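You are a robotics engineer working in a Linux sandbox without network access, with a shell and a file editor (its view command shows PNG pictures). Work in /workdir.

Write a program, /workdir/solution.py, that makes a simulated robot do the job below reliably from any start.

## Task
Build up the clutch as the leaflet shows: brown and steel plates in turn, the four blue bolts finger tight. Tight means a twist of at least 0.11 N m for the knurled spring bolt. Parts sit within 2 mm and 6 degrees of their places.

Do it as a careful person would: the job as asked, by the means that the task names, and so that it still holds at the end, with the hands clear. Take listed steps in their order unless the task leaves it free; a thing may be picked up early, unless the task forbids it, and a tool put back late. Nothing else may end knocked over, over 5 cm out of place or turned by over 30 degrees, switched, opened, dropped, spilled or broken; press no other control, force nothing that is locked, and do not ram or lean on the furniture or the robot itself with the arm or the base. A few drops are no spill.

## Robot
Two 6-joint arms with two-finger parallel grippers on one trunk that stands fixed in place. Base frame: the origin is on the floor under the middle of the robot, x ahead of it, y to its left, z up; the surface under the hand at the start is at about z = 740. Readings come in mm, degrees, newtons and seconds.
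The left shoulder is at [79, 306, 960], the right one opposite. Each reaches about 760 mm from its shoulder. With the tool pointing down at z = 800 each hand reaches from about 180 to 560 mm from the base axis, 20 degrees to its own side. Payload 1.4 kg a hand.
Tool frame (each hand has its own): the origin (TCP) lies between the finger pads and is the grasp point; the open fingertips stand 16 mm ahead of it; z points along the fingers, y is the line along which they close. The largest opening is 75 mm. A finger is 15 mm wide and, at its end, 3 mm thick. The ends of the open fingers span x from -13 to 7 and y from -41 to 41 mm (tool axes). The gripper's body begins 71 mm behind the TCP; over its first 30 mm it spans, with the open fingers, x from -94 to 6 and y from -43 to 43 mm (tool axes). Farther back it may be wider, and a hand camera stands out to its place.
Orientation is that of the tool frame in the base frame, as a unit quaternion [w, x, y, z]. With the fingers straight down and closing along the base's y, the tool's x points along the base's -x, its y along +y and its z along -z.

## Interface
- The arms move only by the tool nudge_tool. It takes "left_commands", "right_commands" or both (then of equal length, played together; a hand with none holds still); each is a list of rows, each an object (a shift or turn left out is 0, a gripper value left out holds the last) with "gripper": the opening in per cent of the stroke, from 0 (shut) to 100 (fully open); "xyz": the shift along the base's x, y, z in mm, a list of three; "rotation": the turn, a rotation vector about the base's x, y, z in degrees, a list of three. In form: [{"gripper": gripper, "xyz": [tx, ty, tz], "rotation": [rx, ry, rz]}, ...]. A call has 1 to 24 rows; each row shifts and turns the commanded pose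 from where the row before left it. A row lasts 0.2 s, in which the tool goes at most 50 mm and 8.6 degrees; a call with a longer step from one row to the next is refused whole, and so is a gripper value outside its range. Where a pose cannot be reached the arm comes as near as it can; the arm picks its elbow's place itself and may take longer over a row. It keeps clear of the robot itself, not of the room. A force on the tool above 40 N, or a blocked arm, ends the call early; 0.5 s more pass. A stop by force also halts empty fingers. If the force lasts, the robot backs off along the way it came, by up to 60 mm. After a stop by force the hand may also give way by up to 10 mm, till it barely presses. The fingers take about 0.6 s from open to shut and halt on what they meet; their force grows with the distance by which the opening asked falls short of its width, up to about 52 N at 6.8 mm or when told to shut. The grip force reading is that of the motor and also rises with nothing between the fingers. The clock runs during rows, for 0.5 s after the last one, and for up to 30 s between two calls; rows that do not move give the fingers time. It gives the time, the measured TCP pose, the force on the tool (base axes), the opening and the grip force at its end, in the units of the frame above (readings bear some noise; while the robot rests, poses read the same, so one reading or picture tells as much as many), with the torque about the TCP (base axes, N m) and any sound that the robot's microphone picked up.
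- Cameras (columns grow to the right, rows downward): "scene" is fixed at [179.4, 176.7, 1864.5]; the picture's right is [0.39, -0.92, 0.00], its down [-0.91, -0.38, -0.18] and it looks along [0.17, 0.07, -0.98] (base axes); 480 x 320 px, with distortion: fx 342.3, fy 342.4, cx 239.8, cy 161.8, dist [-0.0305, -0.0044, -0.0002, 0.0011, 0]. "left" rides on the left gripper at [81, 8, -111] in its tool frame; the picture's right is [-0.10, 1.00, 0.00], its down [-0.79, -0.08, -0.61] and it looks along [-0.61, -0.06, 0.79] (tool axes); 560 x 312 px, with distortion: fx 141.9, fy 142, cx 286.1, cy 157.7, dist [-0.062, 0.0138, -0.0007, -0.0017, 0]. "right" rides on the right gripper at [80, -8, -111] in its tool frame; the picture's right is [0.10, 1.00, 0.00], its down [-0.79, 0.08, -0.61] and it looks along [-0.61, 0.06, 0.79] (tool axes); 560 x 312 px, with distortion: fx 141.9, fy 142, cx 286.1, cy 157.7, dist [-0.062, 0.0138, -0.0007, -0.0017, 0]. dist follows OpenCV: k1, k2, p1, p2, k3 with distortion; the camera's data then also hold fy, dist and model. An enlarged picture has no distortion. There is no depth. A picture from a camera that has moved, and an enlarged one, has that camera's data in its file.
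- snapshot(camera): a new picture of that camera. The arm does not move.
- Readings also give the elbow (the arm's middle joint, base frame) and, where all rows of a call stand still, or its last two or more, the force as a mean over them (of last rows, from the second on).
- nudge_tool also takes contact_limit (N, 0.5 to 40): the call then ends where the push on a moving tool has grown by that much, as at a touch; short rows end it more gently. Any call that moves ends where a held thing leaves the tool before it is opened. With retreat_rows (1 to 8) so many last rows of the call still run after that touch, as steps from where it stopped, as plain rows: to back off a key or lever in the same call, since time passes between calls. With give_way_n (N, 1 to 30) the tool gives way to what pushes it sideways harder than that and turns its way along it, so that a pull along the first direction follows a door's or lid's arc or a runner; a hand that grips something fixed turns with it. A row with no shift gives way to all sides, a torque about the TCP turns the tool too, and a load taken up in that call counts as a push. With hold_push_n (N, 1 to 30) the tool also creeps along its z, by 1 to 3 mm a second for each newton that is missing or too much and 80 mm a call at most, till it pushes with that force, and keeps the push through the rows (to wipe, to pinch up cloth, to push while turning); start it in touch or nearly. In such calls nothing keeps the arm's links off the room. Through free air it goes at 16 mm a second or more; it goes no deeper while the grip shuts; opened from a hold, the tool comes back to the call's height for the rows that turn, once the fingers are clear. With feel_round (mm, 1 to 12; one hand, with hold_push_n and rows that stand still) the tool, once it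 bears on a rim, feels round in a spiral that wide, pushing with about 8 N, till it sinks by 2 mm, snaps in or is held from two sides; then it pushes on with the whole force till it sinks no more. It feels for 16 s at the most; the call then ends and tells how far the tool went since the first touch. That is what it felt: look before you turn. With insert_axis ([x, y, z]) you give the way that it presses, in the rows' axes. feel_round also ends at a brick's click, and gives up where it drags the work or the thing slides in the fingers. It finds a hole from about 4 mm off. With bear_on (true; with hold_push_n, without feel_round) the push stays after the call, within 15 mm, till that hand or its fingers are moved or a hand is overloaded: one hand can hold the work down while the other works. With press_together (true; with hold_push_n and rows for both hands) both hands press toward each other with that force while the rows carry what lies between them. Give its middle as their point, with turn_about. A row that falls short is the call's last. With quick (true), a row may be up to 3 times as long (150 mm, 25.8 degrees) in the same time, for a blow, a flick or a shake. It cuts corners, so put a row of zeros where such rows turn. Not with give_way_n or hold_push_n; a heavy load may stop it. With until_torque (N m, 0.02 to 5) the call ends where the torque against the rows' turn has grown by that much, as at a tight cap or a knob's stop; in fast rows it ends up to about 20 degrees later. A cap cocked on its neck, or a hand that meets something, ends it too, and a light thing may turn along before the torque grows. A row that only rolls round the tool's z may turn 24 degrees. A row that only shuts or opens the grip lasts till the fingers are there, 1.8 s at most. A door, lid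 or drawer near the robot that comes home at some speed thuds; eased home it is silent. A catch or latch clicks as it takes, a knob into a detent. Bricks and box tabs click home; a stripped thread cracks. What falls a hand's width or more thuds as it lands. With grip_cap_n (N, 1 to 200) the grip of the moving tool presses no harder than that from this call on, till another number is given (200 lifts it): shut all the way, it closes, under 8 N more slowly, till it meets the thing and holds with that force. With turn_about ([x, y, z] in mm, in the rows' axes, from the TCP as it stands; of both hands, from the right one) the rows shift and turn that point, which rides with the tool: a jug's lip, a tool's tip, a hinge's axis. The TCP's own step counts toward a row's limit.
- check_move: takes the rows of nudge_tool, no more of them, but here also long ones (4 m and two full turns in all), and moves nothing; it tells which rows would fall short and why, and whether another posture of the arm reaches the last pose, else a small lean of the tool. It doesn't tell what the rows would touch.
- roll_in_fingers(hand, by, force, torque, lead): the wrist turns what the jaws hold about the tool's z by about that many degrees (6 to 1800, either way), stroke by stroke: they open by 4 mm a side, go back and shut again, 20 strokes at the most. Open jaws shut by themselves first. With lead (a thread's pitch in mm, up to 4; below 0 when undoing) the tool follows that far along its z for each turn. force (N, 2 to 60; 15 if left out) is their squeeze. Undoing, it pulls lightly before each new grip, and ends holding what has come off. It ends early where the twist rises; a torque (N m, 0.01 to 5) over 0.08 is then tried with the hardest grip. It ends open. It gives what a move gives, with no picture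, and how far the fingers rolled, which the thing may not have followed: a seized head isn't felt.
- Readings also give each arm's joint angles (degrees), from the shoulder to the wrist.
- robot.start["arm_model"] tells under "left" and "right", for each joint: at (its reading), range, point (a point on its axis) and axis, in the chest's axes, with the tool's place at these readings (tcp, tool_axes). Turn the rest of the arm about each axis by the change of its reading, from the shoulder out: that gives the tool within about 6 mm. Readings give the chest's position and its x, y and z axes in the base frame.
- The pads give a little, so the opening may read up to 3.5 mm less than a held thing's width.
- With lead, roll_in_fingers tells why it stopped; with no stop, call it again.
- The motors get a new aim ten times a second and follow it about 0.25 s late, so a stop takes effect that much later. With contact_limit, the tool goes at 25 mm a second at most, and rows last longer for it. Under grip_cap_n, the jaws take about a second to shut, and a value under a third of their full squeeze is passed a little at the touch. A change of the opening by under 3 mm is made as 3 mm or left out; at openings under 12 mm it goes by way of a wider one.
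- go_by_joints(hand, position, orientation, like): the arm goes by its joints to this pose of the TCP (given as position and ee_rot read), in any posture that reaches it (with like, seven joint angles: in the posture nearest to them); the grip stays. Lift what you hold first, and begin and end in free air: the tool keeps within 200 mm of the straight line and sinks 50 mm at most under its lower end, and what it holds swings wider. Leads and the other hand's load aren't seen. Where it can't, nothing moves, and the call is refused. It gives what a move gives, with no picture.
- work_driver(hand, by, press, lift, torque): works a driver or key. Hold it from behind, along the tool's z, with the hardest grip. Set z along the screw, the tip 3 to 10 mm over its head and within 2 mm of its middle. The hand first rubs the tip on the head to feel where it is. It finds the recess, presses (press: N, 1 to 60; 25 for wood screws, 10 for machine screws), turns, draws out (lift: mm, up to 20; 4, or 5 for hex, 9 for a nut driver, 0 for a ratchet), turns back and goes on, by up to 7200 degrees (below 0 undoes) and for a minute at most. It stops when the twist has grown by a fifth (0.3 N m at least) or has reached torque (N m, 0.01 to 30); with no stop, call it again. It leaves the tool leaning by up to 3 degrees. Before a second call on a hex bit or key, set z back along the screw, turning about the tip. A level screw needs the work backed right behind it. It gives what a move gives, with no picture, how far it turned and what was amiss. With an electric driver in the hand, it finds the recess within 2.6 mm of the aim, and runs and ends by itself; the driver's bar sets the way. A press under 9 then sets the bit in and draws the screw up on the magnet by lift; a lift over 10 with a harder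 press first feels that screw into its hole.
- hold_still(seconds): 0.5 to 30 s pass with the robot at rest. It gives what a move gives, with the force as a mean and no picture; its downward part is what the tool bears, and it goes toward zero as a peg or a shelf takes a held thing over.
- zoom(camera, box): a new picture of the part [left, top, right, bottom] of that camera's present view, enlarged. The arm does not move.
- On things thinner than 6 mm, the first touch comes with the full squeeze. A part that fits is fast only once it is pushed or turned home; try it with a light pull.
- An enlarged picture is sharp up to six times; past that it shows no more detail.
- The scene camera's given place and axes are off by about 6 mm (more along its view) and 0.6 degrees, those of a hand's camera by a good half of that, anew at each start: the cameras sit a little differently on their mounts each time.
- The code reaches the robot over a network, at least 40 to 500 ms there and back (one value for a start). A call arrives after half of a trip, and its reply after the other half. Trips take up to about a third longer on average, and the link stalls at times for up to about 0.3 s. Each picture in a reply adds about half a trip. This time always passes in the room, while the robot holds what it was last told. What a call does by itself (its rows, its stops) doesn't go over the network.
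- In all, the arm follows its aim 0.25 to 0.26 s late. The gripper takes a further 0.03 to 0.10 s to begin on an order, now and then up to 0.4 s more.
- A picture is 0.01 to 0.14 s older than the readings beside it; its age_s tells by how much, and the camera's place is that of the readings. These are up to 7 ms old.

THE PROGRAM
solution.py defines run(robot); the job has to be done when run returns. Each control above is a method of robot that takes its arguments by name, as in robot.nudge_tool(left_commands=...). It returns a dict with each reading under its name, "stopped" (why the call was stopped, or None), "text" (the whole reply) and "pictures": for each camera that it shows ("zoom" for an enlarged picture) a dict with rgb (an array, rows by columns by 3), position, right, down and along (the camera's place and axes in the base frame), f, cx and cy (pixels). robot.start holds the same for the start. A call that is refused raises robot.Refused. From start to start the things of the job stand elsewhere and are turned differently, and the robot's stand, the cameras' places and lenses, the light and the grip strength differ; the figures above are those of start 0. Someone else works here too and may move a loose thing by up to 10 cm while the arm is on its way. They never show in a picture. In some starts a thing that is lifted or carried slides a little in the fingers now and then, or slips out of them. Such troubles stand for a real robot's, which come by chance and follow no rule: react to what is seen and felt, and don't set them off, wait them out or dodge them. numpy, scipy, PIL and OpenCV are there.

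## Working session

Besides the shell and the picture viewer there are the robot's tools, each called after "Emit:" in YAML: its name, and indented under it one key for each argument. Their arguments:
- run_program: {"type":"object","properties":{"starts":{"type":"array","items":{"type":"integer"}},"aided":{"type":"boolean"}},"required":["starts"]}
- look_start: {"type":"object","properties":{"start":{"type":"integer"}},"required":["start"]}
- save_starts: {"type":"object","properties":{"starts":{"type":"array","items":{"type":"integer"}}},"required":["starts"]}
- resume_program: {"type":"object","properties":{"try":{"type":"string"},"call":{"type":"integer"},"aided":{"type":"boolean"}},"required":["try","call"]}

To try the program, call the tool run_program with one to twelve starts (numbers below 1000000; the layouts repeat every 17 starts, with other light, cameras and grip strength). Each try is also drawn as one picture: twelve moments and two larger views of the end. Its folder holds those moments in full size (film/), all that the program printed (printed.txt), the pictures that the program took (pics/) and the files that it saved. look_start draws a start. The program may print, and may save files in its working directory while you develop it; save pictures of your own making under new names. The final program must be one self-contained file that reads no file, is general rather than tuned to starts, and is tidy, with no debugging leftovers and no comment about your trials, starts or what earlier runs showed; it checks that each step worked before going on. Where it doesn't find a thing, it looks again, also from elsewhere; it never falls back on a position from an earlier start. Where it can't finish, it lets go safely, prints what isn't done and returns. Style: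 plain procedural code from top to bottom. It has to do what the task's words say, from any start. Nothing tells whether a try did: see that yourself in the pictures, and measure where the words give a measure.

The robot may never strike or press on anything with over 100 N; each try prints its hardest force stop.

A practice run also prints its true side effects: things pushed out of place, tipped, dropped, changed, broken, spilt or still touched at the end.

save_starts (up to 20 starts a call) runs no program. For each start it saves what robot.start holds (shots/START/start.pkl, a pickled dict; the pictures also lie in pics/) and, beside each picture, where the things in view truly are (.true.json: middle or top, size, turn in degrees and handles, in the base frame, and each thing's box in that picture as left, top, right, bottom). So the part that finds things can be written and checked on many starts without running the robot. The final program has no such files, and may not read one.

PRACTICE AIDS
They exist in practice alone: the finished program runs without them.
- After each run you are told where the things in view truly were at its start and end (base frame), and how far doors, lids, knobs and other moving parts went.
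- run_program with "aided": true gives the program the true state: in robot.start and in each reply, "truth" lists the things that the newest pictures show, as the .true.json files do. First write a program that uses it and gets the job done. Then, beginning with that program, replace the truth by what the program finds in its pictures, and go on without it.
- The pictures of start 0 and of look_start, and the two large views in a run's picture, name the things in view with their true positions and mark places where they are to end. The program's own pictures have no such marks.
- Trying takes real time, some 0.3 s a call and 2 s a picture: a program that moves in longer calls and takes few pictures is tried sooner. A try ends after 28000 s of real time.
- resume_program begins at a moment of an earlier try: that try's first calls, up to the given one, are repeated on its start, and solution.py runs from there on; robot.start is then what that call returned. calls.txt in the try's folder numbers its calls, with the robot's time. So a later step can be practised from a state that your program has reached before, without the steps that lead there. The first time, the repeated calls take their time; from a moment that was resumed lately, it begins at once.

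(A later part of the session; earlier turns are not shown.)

```bash
cd /workdir; sed -n 1,290p src/h_handle*
```

```text
# ---------------------------------------------------------------- choosing a grip
# A site is where a part is taken or set: the part's pose there, the things round it, and how wide the fingers open.
# A target is the place where a part first meets its guide or its ground, the landmark to steer by, and how far to go on.

BLADE = np.c_[[FINGER_FRONT] * 2 + FINGER_BACK[::-1], np.zeros(7), [FINGER_DEPTHS[0], FINGER_END] + FINGER_DEPTHS[::-1]]
FINGERTIPS = {"tip": 0.0, "touch": 3.5, "offset": 0.0}
BODY_FACE = np.array([-44.0, 0.0, -71.0])
BODY_RADIUS = 50.0
BODY_RIM = np.array([BODY_FACE + polar(BODY_RADIUS, a, z) for a in range(0, 360, 30) for z in (0, -30)])
CAMERA_BODY = np.array([89.0, 0.0, -122.0])
CAMERA_LENS = np.array([81.0, 0.0, -111.0])
TRUNK_FRONT = 195.0
OUT_OF_REACH = 500.0
EASY_REACH = 635.0
FLOOR_LEANS = range(-35, 50, 7)
LANE = (0, 55, 105)


def grasp_pose(part, heading, lean, side=1):
    """The tool's pose in the part's frame, with the middle of the pads' level chord on the part."""
    R = tool_rotation(heading, lean)
    outward, height = (BLADE @ R.T @ np.c_[polar(1, heading), [0, 0, 1]]).T
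    lowest = height.argmin()
    level = height[lowest] + part["touch"] - part["tip"]
    middle = (np.interp(level, height[lowest::-1], outward[lowest::-1]) + np.interp(level, height[lowest:], outward[lowest:])) / 2
    return frame(polar(side * part["offset"], heading + 90) - polar(middle, heading, height[lowest] - part["tip"]), R)


def fingertips(T, opening):
    """The corners of the fingers' ends."""
    return apply(T, [[x, side * (opening / 2 + 2), FINGER_END] for x in BLADE[1:3, 0] for side in (1, -1)])


def solid_points(T, solids):
    """Points on a thing's tubes."""
    points = [polar(outer, a, z) + [*centre, 0] for centre, _, outer, low, high in solids
              for a in np.arange(0, 360, max(5, 170 / outer)) for z in np.arange(high, low, -6)]
    return apply(T, np.reshape(points, (-1, 3)))


def site_at(bot, hand, place, opening, things=(), **more):
    """The site at a place.  In the way are the basket, the green tray's rim and empty sockets, and the given things."""
    shift = bot["shift"][hand]
    solids = [(T, KINDS[name]["solids"]) for name, T in things]
    solids += [(flat(*T[:2, 3], TABLE), [((0, 0), 0, 8.5, 6, SOCKET_TOPS[name])]) for name, T in bot["vacated"] if name in SOCKET_TOPS]
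    points = [solid_points(T, tubes) for T, tubes in solids if 8 < apart(T, place) < 190]
    points += [apply(T, tray_outline(67, 107, 12, 12, ANY, np.zeros(3))[:, :3]) for T in bot["places"]["green tray"]]
    points = np.vstack(points + [solid_points(locate(bot, "basket"), bot["solids"] + KINDS["basket"]["solids"][:1])])
    return {"pose": shift @ place, "back": inv(shift), "opening": opening, "rails": False, "floor": 0.0, "screens": [], "failed": [], "hover": [],
            "obstacles": apply(shift, points[np.linalg.norm(points - place[:3, 3], axis=1) < 190]), **more}


def source_site(bot, hand, part, place, things):
    """Plates lie on rails that run away from the robot, so the fingers have to close across them."""
    shift = bot["shift"][hand]
    return site_at(bot, hand, place, part["width"] + part["gap"], things, rails=part["offset"] > 0 and tilt_of(place) < 8,
                   floor=lowest_of(part, place) if part["fallen"] else 0.0, marks=part_outline(part, shift @ place, 2),
                   screens=[(shift @ T, KINDS[name]["solids"]) for name, T in things if 8 < apart(T, place) < 130 and name in SMALL_PARTS],
                   failed=[shift @ T for T in bot["failed grips"] if apart(T, place) < part["radius"] + 25],
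                   hover=[T for T in [bot["pose"][hand]] if apart(T, shift @ place) < part["offset"] + 35])


def target_site(bot, hand, part, target):
    site = site_at(bot, hand, target["place"] @ flat(0, 0, -max(0, target["need"]) - target["extra"]), part["width"] + 3, rails=target["rails"])
    return {**site, "obstacles": np.zeros((0, 3))} if part["offset"] else site


def sink_of(site, T):
    """How far the open fingers reach under the floor on which a fallen part lies."""
    return site["floor"] - fingertips(site["back"] @ T, site["opening"])[:, 2].min()


def reach_cost(hand, T):
    """How awkward a tool pose is, counting the lift from it."""
    if abs(wrap(heading_of(T) - bearing_of(T[:3, 3], shoulder(hand)))) > 95:
        return np.inf
    margin = min(joint_margin(hand, T), joint_margin(hand, raised(T, max(30.0, CARRY_HEIGHT + 25 - T[2, 3]))))
    if margin < 0:
        return np.inf
    q = inverse(hand, T)
    front = min(apply(T, CAMERA_BODY)[0], apply(T, BODY_RIM)[:, 0].min() + 5)
    return 0.5 * abs(q[5]) + abs(q[4] - 90) + 10 * max(0.0, TRUNK_FRONT - front) + 4 * max(0.0, 70 - q[2]) + 100 * max(0.0, 4 - margin)


def site_cost(hand, T, site):
    """How awkward a tool pose is at a site, with how near the hand and its camera come to other things."""
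    cost, placed_tool = reach_cost(hand, T), site["back"] @ T
    if cost > OUT_OF_REACH:
        return np.inf
    sink = max(0.0, sink_of(site, T))
    if sink > 8 or min(apply(placed_tool, CAMERA_BODY)[2] - 18, apply(placed_tool, BODY_RIM)[:, 2].min()) + sink < TABLE + 17:
        return np.inf
    points = apply(inv(T), site["obstacles"])
    body = np.maximum(np.hypot(*(points - BODY_FACE)[:, :2].T) - BODY_RADIUS, points[:, 2] - BODY_FACE[2])
    clearance = np.minimum(np.linalg.norm(points - CAMERA_BODY, axis=1) - 18, body - 3).min(initial=99)
    points = points[in_fingers(points, site["opening"], 5)]
    cost += sum(more for margin, more in ((0.5, 150), (2, 40), (3.5, 20), (5, 10)) if clearance < margin or in_fingers(points, site["opening"], margin).any())
    cost += sum(120 * behind_solids(apply(inv(pose), site["marks"]), apply(inv(pose) @ T, CAMERA_LENS), solids).mean() for pose, solids in site["screens"])
    cost += sum(110 * np.exp(-apart(failed, T) / 60 - angle_between(failed, T) / 45) for failed in site["failed"])
    cost += sum(np.clip(0.5 * angle_between(hover, T) - 7, 0, 30) for hover in site["hover"])
    cost += 6 * max(0.0, TABLE + 12 - fingertips(placed_tool, 0)[:, 2].min() - sink) * (site["floor"] > 0)
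    return cost + 15 * sink + 8 * site["rails"] * max(0.0, abs(wrap(heading_of(placed_tool), 180)) - 25)


def turn_costs(hand, site, grasp, step):
    return {turn: site_cost(hand, site["pose"] @ flat(0, 0, 0, turn) @ grasp, site) for turn in range(0, 360, step)}


def plan_grasp(bot, hand, part, place, things, target):
    """The easiest grip with which the hand can take the part at its place and set it at the target, or None."""
    first, step = part["headings"]
    ends = [place] + [place @ frame((0, 0, part["top"]), rot(0, 180))] * (part["name"] in REVERSIBLE and tilt_of(place) > 60)
    sources, goal, plans = [source_site(bot, hand, part, end, things) for end in ends], target_site(bot, hand, part, target), []
    for lean, side in [(lean, side) for lean in range(8, 57, 4) for side in ((1, -1) if part["offset"] else (1,))]:
        grasp = grasp_pose(part, first, lean, side)
        setting = turn_costs(hand, goal, grasp, step)
        for k, source in enumerate(sources) if min(setting.values()) < OUT_OF_REACH else ():
            for turn, cost in turn_costs(hand, source, grasp, step).items():
                cost += min(setting[other % 360] for other in range(turn, turn + 360, part["period"] or step))
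                plans.append((cost + lean, lean, side, first + turn, k))
    cost, lean, side, heading, k = min(plans, default=[np.inf] * 5)
    if cost > OUT_OF_REACH + 150 * part["fallen"]:
        return None
    return {"cost": cost, "hand": hand, "part": part, "site": sources[k], "target": target, "grasp": grasp_pose(part, heading, lean, side),
            "pivot": polar(side * part["offset"], heading + 90, part["touch"])}


def basket_target(bot, part, spot):
    return {"place": locate(bot, "basket") @ flat(*spot, part["mouth"]), "landmark": "basket", "need": part["need"], "extra": part["extra"],
            "tolerance": part["tolerance"], "rails": False, "guided": True}


def landmark_for(bot, place):
    """The basket or the green tray, whichever stands nearer to a place."""
    return min([name for name in ("basket", "green tray") if bot["places"][name]], key=lambda name: apart(bot["places"][name][0], place))


def noted_parts(bot):
    return [(name, T) for name in KINDS if "width" in KINDS[name] for T in bot["places"][name]]


def free_places(bot, names):
    """Where parts of these kinds were taken away and nothing stands now, by kinds and the nearest first."""
    return [T for name in names for other, T in sorted(bot["vacated"], key=lambda entry: distance_from(BUILDER, entry[1]))
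            if other == name and all(apart(T, taken) > KINDS[name]["radius"] + 12 for _, taken in noted_parts(bot))]


def stands_for(bot, part, names):
    """Targets for setting a part down upright.  The pressure plate is narrower underneath than the rails are long."""
    places = [flat(*T[:3, 3]) @ (flat(-20, 0, 0, 45) if part["name"] == "pressure plate" else np.eye(4)) for T in free_places(bot, names)]
    return [{"place": T, "landmark": landmark_for(bot, T), "need": -5.0, "extra": 3.5, "tolerance": 3.5, "rails": part["offset"] > 0,
             "guided": False} for T in places]


def clearings(bot):
    """Places with a bare floor: the lane between the brown plates' rails, and where pusher and springs stood."""
    rails = [T[:2, 3] for name, T in bot["vacated"] if name == "brown plate"]
    lane = [flat(*(np.min(rails, axis=0) + np.max(rails, axis=0)) / 2 - [nearer, 0], TABLE + 4) for nearer in LANE if len(rails) > 3]
    return lane + [flat(*T[:2, 3], TABLE + 4) for T in free_places(bot, ["pusher", "spring"])[:3]]


def floor_costs(bot, hand):
    """How awkward it is to touch the floor, by clearing, heading and lean.  Only the lane is roomy."""
    sites = [site_at(bot, hand, place, 36.0, noted_parts(bot)) for place in clearings(bot)]
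    costs = {(k, heading, lean): site_cost(hand, site["pose"] @ grasp_pose(FINGERTIPS, heading, lean), site) + 60 * (k >= len(LANE)) + 5 * k
             for k, site in enumerate(sites) for heading in range(0, 360, 15) for lean in FLOOR_LEANS}
    return {key: cost for key, cost in costs.items() if cost < OUT_OF_REACH}


def plan_laying(part, axis, costs, builder_costs):
    """Where and how to lay down a part whose axis points this way in the hand, so that the builder can take it again for the
    basket: the pusher upright, the others on their sides.  Gives (cost, clearing, heading, lean)."""
    options, on_side = [(np.inf, 0, 0, 0)], part["name"] in REVERSIBLE + ["bolt"]
    for lean in FLOOR_LEANS:
        pointing = tool_rotation(0, lean) @ axis
        tilt, turn = np.degrees(np.arccos(np.clip(pointing[2], -1, 1))), 15 * round(bearing_of(pointing) / 15)
        for (k, heading, _), cost in [entry for entry in costs.items() if entry[0][2] == lean]:
            ends = [(k, (heading + turn + end) % 360, FLOOR_LEANS[0]) for end in (0, 180 * (part["name"] in REVERSIBLE))]
            onward = min(builder_costs.get(key, 400.0) for key in ends) if on_side else 0.0
            options.append((cost + onward + 6 * abs(tilt - 90 * on_side), k, heading, lean))
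    return min(options)


def plan_turning(bot, hand, part, place, things):
    """The easiest grip, across it or by its ends, with which the hand can take a fallen small part to a clearing, or None."""
    costs, builder_costs = floor_costs(bot, hand), floor_costs(bot, BUILDER)
    along, tilt, plans = bearing_of(place[:3, 2]), tilt_of(place), []
    grips = [(part, [along, along + 180] if 15 < tilt < 165 else range(0, 360, 15))]
    if abs(tilt - 90) < 12 and part["name"] != "pusher":
        ends = {"width": part["top"] - part["low"], "touch": (part["top"] + part["low"]) / 2, "squeeze": 15}
        grips.append(({**part, **ends}, [along + 90, along - 90]))
    for gripped, headings in grips:
        site, point = source_site(bot, hand, gripped, place, things), apply(place, [0, 0, gripped["touch"]])
        depth = {"tip": -np.clip(point[2] - site["floor"], 1.0, part["radius"] + 1), "touch": 0.0, "offset": 0.0}
        for lean, heading in [(lean, heading) for lean in FLOOR_LEANS for heading in headings]:
            grasp = inv(place) @ frame(point) @ grasp_pose(depth, heading, lean)
            cost = site_cost(hand, site["pose"] @ grasp, site) + 2 * max(0, 7 - lean) + 0.5 * lean + 40 * (gripped is not part)
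            if cost < OUT_OF_REACH:
                plans.append({"cost": cost + plan_laying(part, grasp[2, :3], costs, builder_costs)[0], "hand": hand, "part": gripped,
                              "site": site, "target": None, "grasp": grasp, "pivot": np.array([0, 0, gripped["touch"]])})
    return min([plan for plan in plans if plan["cost"] < np.inf], key=lambda plan: plan["cost"], default=None)


def choose_route(bot, part, place, things, target, far):
    """Which hand takes the part, with which grip and where to: the builder to the basket if that is easy, else either hand to
    a nearer place.  A small part that has tipped over goes to a clearing first, where there is room to take it from the side."""
    nearer = EASY_REACH if part["fallen"] else distance_from(BUILDER, place) - 30
    best, any_stand = [[stand for stand in stands_for(bot, part, names) if distance_from(BUILDER, stand["place"]) < nearer]
                       for names in (part["stands"][:1], part["stands"])]
    routes = [(HELPER, stand) for stand in best[:2] if far] + [(BUILDER, target)] + [(hand, stand) for stand in any_stand[:4] for hand in SIDE]
    turnings = [(hand, None) for hand in SIDE if part["fallen"] and part["name"] in SMALL_PARTS]
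    cramped = tilt_of(place) > 70 and all(apart(place, clearing) > 40 for clearing in clearings(bot))
    for choices in (turnings * cramped + routes, turnings):
        plans = []
        for hand, goal in choices:
            plan = plan_grasp(bot, hand, part, place, things, goal) if goal else plan_turning(bot, hand, part, place, things)
            plans += [(site_cost(hand, plan["site"]["pose"] @ plan["grasp"], plan["site"]), plan)] if plan else []
            if plans and plans[-1][0] < OUT_OF_REACH / 2:
                break
        if plans:
            strain, plan = min(plans, key=lambda entry: entry[0])
            say('plan', plan['hand'], part['name'], plan['target'] and plan['target']['place'][:3, 3].round(), 'w', plan['part']['width'], 'head', round(heading_of(plan['site']['pose'] @ plan['grasp'])), 'lean', round(180 - tilt_of(plan['site']['pose'] @ plan['grasp'])), round(180 - tilt_of(plan['grasp'])), 'cost', round(strain), round(plan['cost']))
            return plan
    rule_out(bot, part, place)
    raise RuntimeError(f"the {part['name']} is out of reach")


# ---------------------------------------------------------------- steering by pictures
# A sighting is the tool's goal as the newest picture shows it, the way up from there, and the point of the tool that counts.

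def miss_of(bot, hand, seen):
    """How far the hand is from a sighted goal: sideways (a vector), above it, and turned."""
    here = bot["pose"][hand]
    miss = apply(here, seen["point"]) - apply(seen["goal"], seen["point"])
    above = float(miss @ seen["up"])
    return miss - above * seen["up"], above, angle_between(here, seen["goal"])


def way_again(bot, hand, seen, height, clear):
    """Legs that rise to `clear` over the goal and come down to `height` over it.  Small misses are partly chance,
    so they are only partly made up for."""
    here, up = bot["pose"][hand], seen["up"]
    aside, above, turn = miss_of(bot, hand, seen)
    R = seen["goal"][:3, :3] if turn > 1.2 else here[:3, :3]
    point = apply(here, seen["point"])
    for miss in (aside, (above - height) * up):
        point = point - miss * np.clip(0.4 + np.linalg.norm(miss) / 6, 0.55, 1.0)
    legs = [(raised(here, clear - above, up), 12)] if clear - above > 2 else []
    return legs + way_down(hand, frame(point - R @ seen["point"], R), max(clear - height, 13.0), up)


def steer(bot, hand, sight, height, clear, tolerance, heights, angle=2.0, ground=0.0):
    """Comes down again and again till a picture shows the hand at `height` over the goal, or resting on something
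    within `ground` over that.  Gives that sighting."""
    pressed, blocked = 0.0, 0
    for attempt in range(12):
        seen = sight()
        aside, above, turn = miss_of(bot, hand, seen)
        say('   steer', height, 'aside', rot(2, -heading_of(seen['goal'])) @ aside, 'above', above, 'turn', turn, 'pressed', pressed)
        slack = 1 + 0.15 * max(0, attempt - 3)
        down = heights[0] * slack < above - height < max(heights[1] * slack, ground * (pressed > 0))
        if down and np.linalg.norm(aside) < tolerance * slack and turn < angle * slack:
            return seen
        if pressed > 6 and not down and above - height < 14:
            raise RuntimeError("the hand comes down on something")
        far = np.linalg.norm(aside) > 6 or turn > 5
        legs = way_again(bot, hand, seen, max(height, clear) if far else above if down and pressed else height, clear)
        move(bot, hand, legs)
        short = (bot["pose"][hand] - legs[-1][0])[:3, 3] @ seen["up"]
        pressed = pressed + min(short, 4.0) if short > 1.5 else pressed * (down and short > -1.5)
        blocked += "out of reach" in bot["reply"]["text"]
        if blocked > 2:
            raise RuntimeError("the hand can't get to its goal")
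    raise RuntimeError("the hand doesn't settle at its goal")


# ---------------------------------------------------------------- picking

def part_outline(part, pose, extra=0.0):
    return outline(pose, part["radius"] + extra, part["low"] - extra / 2, part["top"] + extra / 2)


def play_in_fingers(part, pose, pivot):
    """Information matrix of a gripped part's pose: it mostly pivots between the pads or slides along its axis."""
    pads = inv(pose) @ frame(apply(pose, pivot))
    moves = np.array([log6(pads @ exp6(0.01 * unit) @ inv(pads)) / 0.01 for unit in np.eye(6)]).T
    loose = part["loose"]
    spread = moves @ np.diag(np.array([loose, 0.3, loose, 3 * loose, part["pitch"], 3 * loose]) ** 2) @ moves.T
```

```bash
cd /workdir; sed -n 291,531p src/h_handle*; cat src/i_bolts*
```

```text
    return np.linalg.inv(spread + np.diag([0, 0, 0.7 ** 2, 0, 0, 2.0 ** 2]))


def check_held(bot, hand, view=None):
    """Finds how the held part sits in the fingers."""
    held, tool = bot["held"][hand], bot["pose"][hand]
    shape, guess = held["part"]["bare"], tool @ held["pose"]
    view = view or look(bot, hand, part_outline(held["part"], guess, 5))
    view = {**view, "hidden": covering(bot, hand, with_held=False)}
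    starts = [guess] + [T for _, T in shifted_poses(view, visible(view, shape, guess), guess, 25)]
    pose, share = max([refit(view, shape, T, held["play"], tool @ held["taken"], (9, 6)) for T in starts], key=lambda fit: fit[1])
    draw(view, shape, pose, share, held["part"]["name"])
    if share > held["part"]["sure"] - 0.32:
        held["pose"] = inv(tool) @ pose
    say('   held', share, log6(inv(held['taken']) @ held['pose']), bot['opening'][hand])


def look_round(bot, hand, part, place):
    """From over a place: the part as it lies there, its place, the things round it, and whether it is seen to lie level."""
    name, small = part["name"], part["name"] in SMALL_PARTS
    landmark = landmark_for(bot, place) if part["fallen"] else "green tray" if small else None
    level = bool(landmark and see_landmark(bot, hand, landmark, 30))
    view = look(bot, hand, part_outline(part, bot["shift"][hand] @ place, 50 if small else 40))
    spots, back, things = spots_round(middle_of(part, place), 56 if small else 48), inv(bot["shift"][hand]), []
    if part["fallen"]:
        found = find_fallen(bot, hand, view, name, spots)
        found = [entry[1:] for entry in sorted(found, key=lambda entry: -entry[0] - 0.25 * same_attitude(name, entry[2], place))]
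    else:
        things = [(other, back @ T) for other, T in find(bot, hand, view, SMALL_PARTS if small else [name], spots, name)]
        found = sorted([(part, T) for other, T in things if other == name], key=lambda entry: apart(entry[1], place))
    if not found:
        rule_out(bot, part, place)
        raise RuntimeError(f"the {name} is not where it was seen")
    part, seen = found[0]
    say('found', name, log6(inv(place) @ seen), tilt_of(seen), len(things), level)
    taken = [T for _, T in things] + [place] * (not part["fallen"])
    things += [(other, T) for other, T in noted_parts(bot) if other in SMALL_PARTS and all(apart(T, known) > 14 for known in taken)]
    return part, seen, [(other, T) for other, T in things if T is not seen], level and tilt_of(seen) < (7 if part["fallen"] else 2.5)


def grip(bot, plan, things, level):
    """From over the part: comes down round it, grips it and lifts it."""
    hand, part, site, planned = plan["hand"], plan["part"], plan["site"], plan["site"]["pose"]
    shift, pose, grasp = inv(site["back"]), planned, plan["grasp"]
    things = [(name, shift @ T) for name, T in things]
    along_axis = tilt_of(site["back"] @ pose) < 50 and plan["target"] is not None
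    up = pose[:3, 2] if along_axis else shift[:3, 2]
    to_floor = part["fallen"] and (part["top"] < 5 or sink_of(site, pose @ grasp) > -2.5)
    press = (part["press"] + min(len(site["failed"]), 3)) * to_floor
    if to_floor:
        grasp = inv(pose) @ raised(pose @ grasp, sink_of(site, pose @ grasp) * (part["top"] > 5) - press, up)
    clear = (part_outline(part, pose) @ up).max() - (fingertips(pose @ grasp, 0) @ up).min() + 5
    tumbled = part.get("tilt", 0) > 0
    level, slide = level or "tilt" in part, 5.0 if not tumbled else 0.5 if part["name"] == "push rod" else 2.0
    upright = shift[:3, 2] if level else pose[:3, 2]
    tilt = (0.15 if part["name"] == "bolt" else 0.6) if level else 4.0 if part["fallen"] else 1.5
    bot["failed grips"].append(site["back"] @ pose @ grasp)
    move(bot, hand, way_down(hand, raised(pose @ grasp, clear + 3, up), 13))

    def sight():
        nonlocal pose
        expected = with_tilt(pose, upright, part.get("tilt", 0))
        for radius in (7, 21):
            view = {**look(bot, hand, part_outline(part, pose, radius)), "hidden": covering(bot, hand, others=things)}
            seen, share = search(view, part["shape"], pose, resting(expected, slide, tilt, 3), radius, (0,), 0.9, expected, not tumbled)
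            draw(view, part["shape"], seen, share, part["name"])
            say('   part', share, log6(inv(expected) @ seen))
            if share > 0.4 - 0.07 * tumbled:
                pose = seen
                spin = 0.0 if part["period"] else yaw_of(inv(planned) @ pose)
                return {"goal": pose @ flat(0, 0, 0, -spin) @ grasp, "up": pose[:3, 2] if along_axis else up, "point": [0, 0, FINGER_END]}
        raise RuntimeError(f"the {part['name']} is lost from sight")

    ground = 3 + 1.5 * press + part["radius"] * (to_floor and tumbled)
    seen = steer(bot, hand, sight, 0.0, clear, 1.6 + 0.8 * part["fallen"], (-1.5, 1.2), 2.0 + 2 * part["fallen"], ground)
    taken, pivot = inv(bot["pose"][hand]) @ pose, plan["pivot"]
    if play(bot, hand, [grip_row(0)], grip_cap_n=part["squeeze"]):
        send(bot, hand, [grip_row(0)])
    say('grip', bot['opening'][hand], bot['reply'][hand + '_finger_force'], log6(plan['grasp'] @ taken))
    if not -5 < bot["opening"][hand] - part["width"] < 2:
        send(bot, hand, [grip_row(part["width"] + part["gap"])])
        raise RuntimeError(f"the fingers missed the {part['name']}")
    bot["failed grips"].pop()
    taken = frame([0, -apply(taken, pivot)[1], 0]) @ taken
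    bot["held"][hand] = {"part": part, "pose": taken, "taken": taken, "play": play_in_fingers(part, taken, pivot),
                         "for basket": bool(plan["target"]) and plan["target"]["guided"]}
    return seen["up"]


def pick(bot, part, place, target):
    """Takes the part at a place, by the route that suits what a close look shows.  Gives that plan."""
    name, noted, far = part["name"], place, distance_from(BUILDER, place) > EASY_REACH + 65 * (part["name"] == "brown plate")
    things, level, hand = [entry for entry in noted_parts(bot) if entry[0] in SMALL_PARTS], False, None
    for side in SIDE if name in SMALL_PARTS else ():
        bot["shift"][side] = bot["last shift"].get((side, landmark_for(bot, place)), bot["shift"][side])
    for turn in range(5):
        plan = choose_route(bot, part, place, things, target, far)
        goal = plan["site"]["pose"] @ plan["grasp"]
        hover = raised(goal, part_outline(part, plan["site"]["pose"])[:, 2].max() - fingertips(goal, 0)[:, 2].min() + 45)
        opening = plan["part"]["width"] + part["gap"]
        if plan["hand"] == hand and (turn > 1 or angle_between(bot["pose"][hand], hover) < 15):
            break
        hand = plan["hand"]
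        park(bot, OTHER[hand])
        travel(bot, hand, hover, opening)
        part, place, things, level = look_round(bot, hand, part, place)
    else:
        raise RuntimeError(f"neither hand gets at the {name}")
    if apart(bot["pose"][hand], hover) > 12 or abs(bot["opening"][hand] - opening) > 3 or angle_between(bot["pose"][hand], hover) > 25:
        travel(bot, hand, hover, opening)
    up = grip(bot, plan, things, level)
    bot["loose"] = None
    if not part["fallen"]:
        forget(bot, name, place)
        origin = flat(*(place if level else noted)[:2, 3], TABLE + part["rest"])
        bot["vacated"] += [(name, origin)] * all(apart(origin, T) > part["radius"] + 10 for _, T in bot["vacated"])
    lift(bot, hand, 40, up)
    return plan


# ---------------------------------------------------------------- setting parts down

def see_target(bot, hand, target, radius=7):
    held = bot["held"][hand]
    near = apart(bot["places"][target["landmark"]][0], target["place"]) < 60
    more = part_outline(held["part"], bot["pose"][hand] @ held["pose"], 3) if near else np.zeros((0, 3))
    view = see_landmark(bot, hand, target["landmark"], radius, more) or see_landmark(bot, hand, target["landmark"], radius + 35, more)
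    if view is None:
        raise RuntimeError(f"the {target['landmark']} is lost from sight")
    return view if near else None


def aim_at(bot, hand, target, offset=0.0):
    """The sighting that has the held part at the target, `offset` farther from the hand."""
    held, place = bot["held"][hand], bot["shift"][hand] @ target["place"]
    goal = place @ flat(0, 0, 0, held["turn"]) @ inv(held["pose"])
    return {"goal": frame(polar(offset, heading_of(goal))) @ goal, "up": place[:3, 2], "point": apply(held["pose"], [0, 0, held["part"]["low"]])}


def lower_in(bot, hand, target):
    """Lowers the held part step by step from where it hovers.  Tells whether it went in, and where the hand was last sent."""
    seen, need = aim_at(bot, hand, target), target["need"]
    sent, aimed = bot["pose"][hand], miss_of(bot, hand, seen)[1]
    step = aimed + np.clip(need + 3, 0, 2.5)
    while True:
        lower = raised(sent, -step, seen["up"])
        move(bot, hand, [(lower, 2.5)], origin=sent)
        sent, aimed = lower, aimed - step
        see_target(bot, hand, target)
        aside, above, turn = miss_of(bot, hand, aim_at(bot, hand, target))
        say('   lower', aimed, 'aside', rot(2, -heading_of(seen['goal'])) @ aside, 'above', above, 'turn', turn, bot['reply'][hand + '_wrist_force'])
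        if above < -need or above - aimed > (3.5 if above > -1 else 7.0):
            return above < -need, sent
        step = np.clip(need + aimed + 1, 3, max(3, 3 - aimed))


def bring(bot, hand, target):
    """Brings the held part into its guide.  A picture tells distance worst, so new tries go a little nearer or farther.
    Gives where the hand was last sent."""
    held = bot["held"][hand]
    part = held["part"]
    bot["shift"][hand] = bot["last shift"].get((hand, target["landmark"]), bot["shift"][hand])
    costs = turn_costs(hand, target_site(bot, hand, part, target), inv(held["pose"]), part["period"] or 5)
    held["turn"] = min(costs, key=costs.get)
    if costs[held["turn"]] == np.inf:
        raise RuntimeError(f"the {part['name']} can't be set as it is held")
    over = max(0, TABLE + POST_TOP - target["place"][2, 3] - part["low"]) + 25
    say('bring', hand, held['part']['name'], held['turn'], costs[held['turn']], inverse(hand, aim_at(bot, hand, target)['goal']))
    travel(bot, hand, raised(aim_at(bot, hand, target)["goal"], over))
    see_target(bot, hand, target, 30)
    check_held(bot, hand)
    goal = aim_at(bot, hand, target)["goal"]
    move(bot, hand, [(raised(goal, over - 5), 12)] + way_down(hand, raised(goal, 12), 13))
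    for offset in (-0.2, -0.9, 0.7, 0.0, -1.7, 1.5, -2.7, 2.5, -4.0, 3.8):
        def sight():
            check_held(bot, hand, see_target(bot, hand, target))
            return aim_at(bot, hand, target, offset)

        seen = steer(bot, hand, sight, 3.5, 12.0, target["tolerance"], (-2.5, 2.5), 1.5)
        again = way_again(bot, hand, seen, 3.5, 12.0)
        entered, sent = lower_in(bot, hand, target)
        if entered:
            return sent
        move(bot, hand, again, origin=sent)
    raise RuntimeError(f"the {held['part']['name']} doesn't go in")


def set_part(bot, hand, target):
    """Sets the held part at the target, lets go and lifts the hand off it."""
    part = bot["held"][hand]["part"]
    sent = bring(bot, hand, target)
    up = bot["shift"][hand][:3, 2]
    if target["extra"]:
        lower = raised(sent, -target["extra"], up)
        move(bot, hand, [(lower, 2.5)], origin=sent)
        sent = lower
    lose_hold(bot, hand)
    send(bot, hand, [grip_row(part["width"] + 3), STILL])
    lift(bot, hand, 55, up, sent)


def set_down(bot, hand, stand):
    name = bot["held"][hand]["part"]["name"]
    set_part(bot, hand, stand)
    note(bot, name, stand["place"])
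    bot["loose"] = None


def lay_down(bot, hand):
    """Lowers the held part in a clearing till it or the fingers touch the floor, and lets go."""
    held = bot["held"][hand]
    cost, k, heading, lean = plan_laying(held["part"], held["pose"][:3, 2], floor_costs(bot, hand), floor_costs(bot, BUILDER))
    if cost == np.inf:
        raise RuntimeError(f"there is no room to lay the {held['part']['name']} down")
    place = clearings(bot)[k] @ grasp_pose(FINGERTIPS, heading, lean)
    lowest = min(lowest_of(held["part"], place @ held["pose"]), TABLE + 4)
    say('lay', hand, cost, k, place[:3, 3], heading, lean, tilt_of(place @ held['pose']), lowest - TABLE)
    travel(bot, hand, bot["shift"][hand] @ raised(place, TABLE + 64 - lowest))
    see_landmark(bot, hand, landmark_for(bot, place), 45)
    move(bot, hand, way_down(hand, bot["shift"][hand] @ raised(place, TABLE + 30 - lowest), 20))
    sent = bot["pose"][hand]
    for _ in range(16):
        lower = raised(sent, -4)
        move(bot, hand, [(lower, 2)], origin=sent)
        sent = lower
        say('   sink', (bot["pose"][hand] - sent)[:3, 3], bot['reply'][hand + '_wrist_force'])
        if (bot["pose"][hand] - sent)[2, 3] > 4.5:
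            break
    lose_hold(bot, hand)
    send(bot, hand, [grip_row(held["part"]["width"] + 8), STILL])
    lift(bot, hand, 60, origin=sent)


def put_away(bot, hand):
    """Sets what the hand holds down where it can be taken again."""
    held = bot["held"][hand]
    park(bot, OTHER[hand])
    for stand in stands_for(bot, held["part"], held["part"]["stands"]):
        if min(turn_costs(hand, target_site(bot, hand, held["part"], stand), inv(held["pose"]), held["part"]["period"] or 5).values()) < OUT_OF_REACH:
            return set_down(bot, hand, stand)
    return lay_down(bot, hand)


# ---------------------------------------------------------------- turning the bolts
# A stroke is a list of tool poses round a post, for fingertips at the level of the post's foot.

BOSS_TOP = 69.0
LEAST_TWIST = 0.11
LIGHT_GRIP, FIRM_GRIP = 14, 40


def bolt_height(bot, post, guesses):
    """The height of the bolt's head over the table, from a picture; None if it isn't seen in the post."""
    view = see_basket(bot, 12, outline(bot["shift"][BUILDER] @ post, 12, BOLT_TIGHT, max(guesses) + 14))
    axis = bot["shift"][BUILDER] @ post
    view["hidden"] = covering(bot, BUILDER, with_held=False)
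    pose, share = max([refit(view, bolt_shape, axis @ flat(0, 0, guess), (0.25, 0.25, 3, 0.3, 0.3, 1), first=(6, 5)) for guess in guesses],
                      key=lambda fit: fit[1])
    off = (inv(axis) @ pose)[:3, 3]
    draw(view, bolt_shape, pose, share, 'bolt')
    say('   bolt', share, off)
    return off[2] if share > 0.5 and np.hypot(*off[:2]) < 2.5 and BOLT_TIGHT - 2 < off[2] < 81 else None


def find_head(bot, spot):
    """Like bolt_height, for a bolt at any depth, with more looks from other sides if need be."""
    post = locate(bot, "basket") @ flat(*spot, 0)
    head = bolt_height(bot, post, np.arange(BOLT_TIGHT, 80, 2))
    for aside in [(0, 0), (0, 90), (0, -90)]:
        if head is None:
            watch_from(bot, BUILDER, post[:2, 3] + aside, 60)
            head = bolt_height(bot, post, np.arange(BOLT_TIGHT, 80, 2))
    return head


def plan_stroke(bot, post):
    """The longest easy clockwise stroke round the post, and its angle."""
    axis = bot["shift"][BUILDER] @ post
    toward = bearing_of(axis[:3, 3], shoulder(BUILDER)) - yaw_of(axis)
    options = []
    for lean in range(12, 57, 4):
        ends = []
        for way in (1, -1):
            for swing in range(0, 76, 4):
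                T = axis @ flat(0, 0, 80) @ grasp_pose(FINGERTIPS, toward + way * swing, lean)
                if joint_margin(BUILDER, T) < 7 or inverse(BUILDER, T)[2] < 47 or apply(T, CAMERA_BODY)[0] < TRUNK_FRONT:
                    break
            ends.append(swing - 4)
        options.append((sum(ends) - 1.3 * lean, lean, ends))
    _, lean, (before, after) = max(options)
    if before + after < 20:
        raise RuntimeError("the bolt is out of reach")
    say('stroke', lean, before, after)
    headings = np.linspace(toward + before, toward - after, int(np.ceil((before + after) / 34)) + 1)
    return [post @ grasp_pose(FINGERTIPS, heading, lean) for heading in headings], before + after


def stroke_sighting(bot, pose, height):
    return {"goal": bot["shift"][BUILDER] @ raised(pose, height), "up": bot["shift"][BUILDER][:3, 2], "point": [0, 0, FINGER_END]}


def learn_stroke(bot, stroke, height, opening):
    """Swings the empty hand over the bolt.  Gives where it has to be sent for each pose of the stroke, and where it is sent now."""
    def sight(pose=stroke[0]):
        see_basket(bot, 20)
        return stroke_sighting(bot, pose, height)

    travel(bot, BUILDER, stroke_sighting(bot, stroke[0], height)["goal"], opening)
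    path = [steer(bot, BUILDER, sight, 0.0, 13.0, 3.0, (-2.0, 3.0), 3.0)["goal"]]
    sent = bot["pose"][BUILDER]
    for before, pose in zip(stroke, stroke[1:]):
        goal = path[-1] @ inv(before) @ pose
        move(bot, BUILDER, [(goal, 12)], origin=sent)
        sent = goal
        shift, turn = difference(bot["pose"][BUILDER], sight(pose)["goal"])
        say('   learn', shift, turn)
        path.append(frame(goal[:3, 3] + shift, exp6(np.r_[0, 0, 0, turn])[:3, :3] @ goal[:3, :3]))
    return path, sent


def twist_on(bot, post):
    """The torque with which the bolt bears against the hand, about the post, with the joints' friction in it."""
    axis, reply = bot["shift"][BUILDER] @ post, bot["reply"]
    lever = (bot["pose"][BUILDER] - axis)[:3, 3] / 1000
    return float((np.array(reply[BUILDER + "_moment"]) + np.cross(lever, reply[BUILDER + "_wrist_force"])) @ axis[:3, 2])


def swing(bot, sent, poses, squeeze):
    """Grips the bolt and turns the hand through the poses.  The fingers may slide round the head.  Gives where the hand is sent now."""
    rows = [grip_row(0)] + rows_through(sent, [(T, 12) for T in poses]) + [STILL] * 3
    stopped = play(bot, BUILDER, rows, grip_cap_n=squeeze)
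    if stopped and "left the tool" not in stopped:
        raise RuntimeError(f"the {BUILDER} arm stopped: {stopped}")
    return bot["pose"][BUILDER] if stopped else poses[-1]


def swing_back(bot, sent, passed, start, width):
    """Lets go of the bolt, swings back over the poses that were passed, well over the boss, and comes down at the start."""
    rows = rows_through(sent, [(raised(T, 16), 8) for T in [sent] + passed[::-1]] + way_down(BUILDER, start, 16))
    rows[3].update(grip_row(width + 14))
    send(bot, BUILDER, [grip_row(width + 4)] + rows + [STILL])


def tighten(bot, spot, head):
    """Turns the bolt that stands in a post, stroke by stroke, till it is down and a firm grip has twice felt it tight."""
    post, width = locate(bot, "basket") @ flat(*spot, 0), KINDS["bolt"]["width"]
    stroke, angle = plan_stroke(bot, post)
    learned, sent = learn_stroke(bot, stroke, head + 19, width + 14)
    start = raised(learned[0], -16.5)
    move(bot, BUILDER, [(T, 12) for T in learned[-2:0:-1]] + way_down(BUILDER, start, 16), origin=sent)
    free, felt, doubts = [], 0, 0

    def sight():
        nonlocal head, doubts
        seen = bolt_height(bot, post, head + np.array([0, -2, 2]))
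        head, doubts = (head, doubts + 1) if seen is None else ((head + seen) / 2, doubts)
        return stroke_sighting(bot, stroke[0], max(head + 2.5, BOSS_TOP + 2))

    for count in range(int(360 * 11 / angle)):
        goal = steer(bot, BUILDER, sight, 0.0, 15.0, 3.0, (-1.8, 1.8), 4.0)["goal"]
        sent = bot["pose"][BUILDER]
        start = frame((sent + goal)[:3, 3] / 2, goal[:3, :3])
        path = [frame((goal - learned[0])[:3, 3]) @ T for T in learned[1:]]
        if head > BOLT_TIGHT + 1.5 and count < 360 * 8 / angle or not free:
            made, sent = len(path), swing(bot, sent, path, LIGHT_GRIP)
            free.append(twist_on(bot, post))
            say('  stroke', count, 'head', head, 'twist', free[-1], bot['opening'][BUILDER], bot['reply']['left_finger_force'], (bot['pose'][BUILDER] - path[-1])[:3, 3], bot['reply']['left_wrist_force'])
        else:
            for made in range(1, len(path) + 1):
                sent = swing(bot, sent, [path[made - 1]], FIRM_GRIP)
                twist = twist_on(bot, post) - np.clip(np.median(free), -0.05, 0.15)
                say('  firm', count, made, 'head', head, 'twist', twist, bot['opening'][BUILDER], bot['reply']['left_finger_force'], (bot['pose'][BUILDER] - path[made - 1])[:3, 3], np.linalg.norm(difference(bot['pose'][BUILDER], path[made - 1])[1]))
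                if twist > 1.4 * LEAST_TWIST and bot["opening"][BUILDER] > width - 4 and head < BOLT_TIGHT + 1.3:
                    felt += 1
                    break
        if bot["opening"][BUILDER] > width - 4:
            head, doubts = max(BOLT_TIGHT, head - angle / 360 * made / len(path)), max(0, doubts - 1)
        else:
            doubts += 2
        if felt == 2 or doubts > 5:
            break
        swing_back(bot, sent, path[:made - 1], start, width)
    send(bot, BUILDER, [grip_row(width + 4)])
    lift(bot, BUILDER, 50, bot["shift"][BUILDER][:3, 2], sent)
    if felt < 2:
        raise RuntimeError("the bolt doesn't get tight")
```

```bash
cd /workdir; cat tools/lg.sh; tools/lg.sh runs/034_start103 0 2000 230 | grep -v "^ *[0-9]* *\(steer\|held\|basket [0-9.]* *$\|lower\|part\)" | head -150
```

```text
#!/bin/bash
# compact log: lg.sh folder [from] [to]
sed -e "s/np.float64(\([-0-9.]*\))/\1/g" -e 's/, /,/g' -e 's/^\[ *\([0-9]*\) c\([0-9]*\)\]/\2/' -e 's/  */ /g' $1/log.txt | sed -n "${2:-1},${3:-\$}p" | cut -c1-${4:-170}sed: -e expression #1, char 7: invalid usage of line address 0
```

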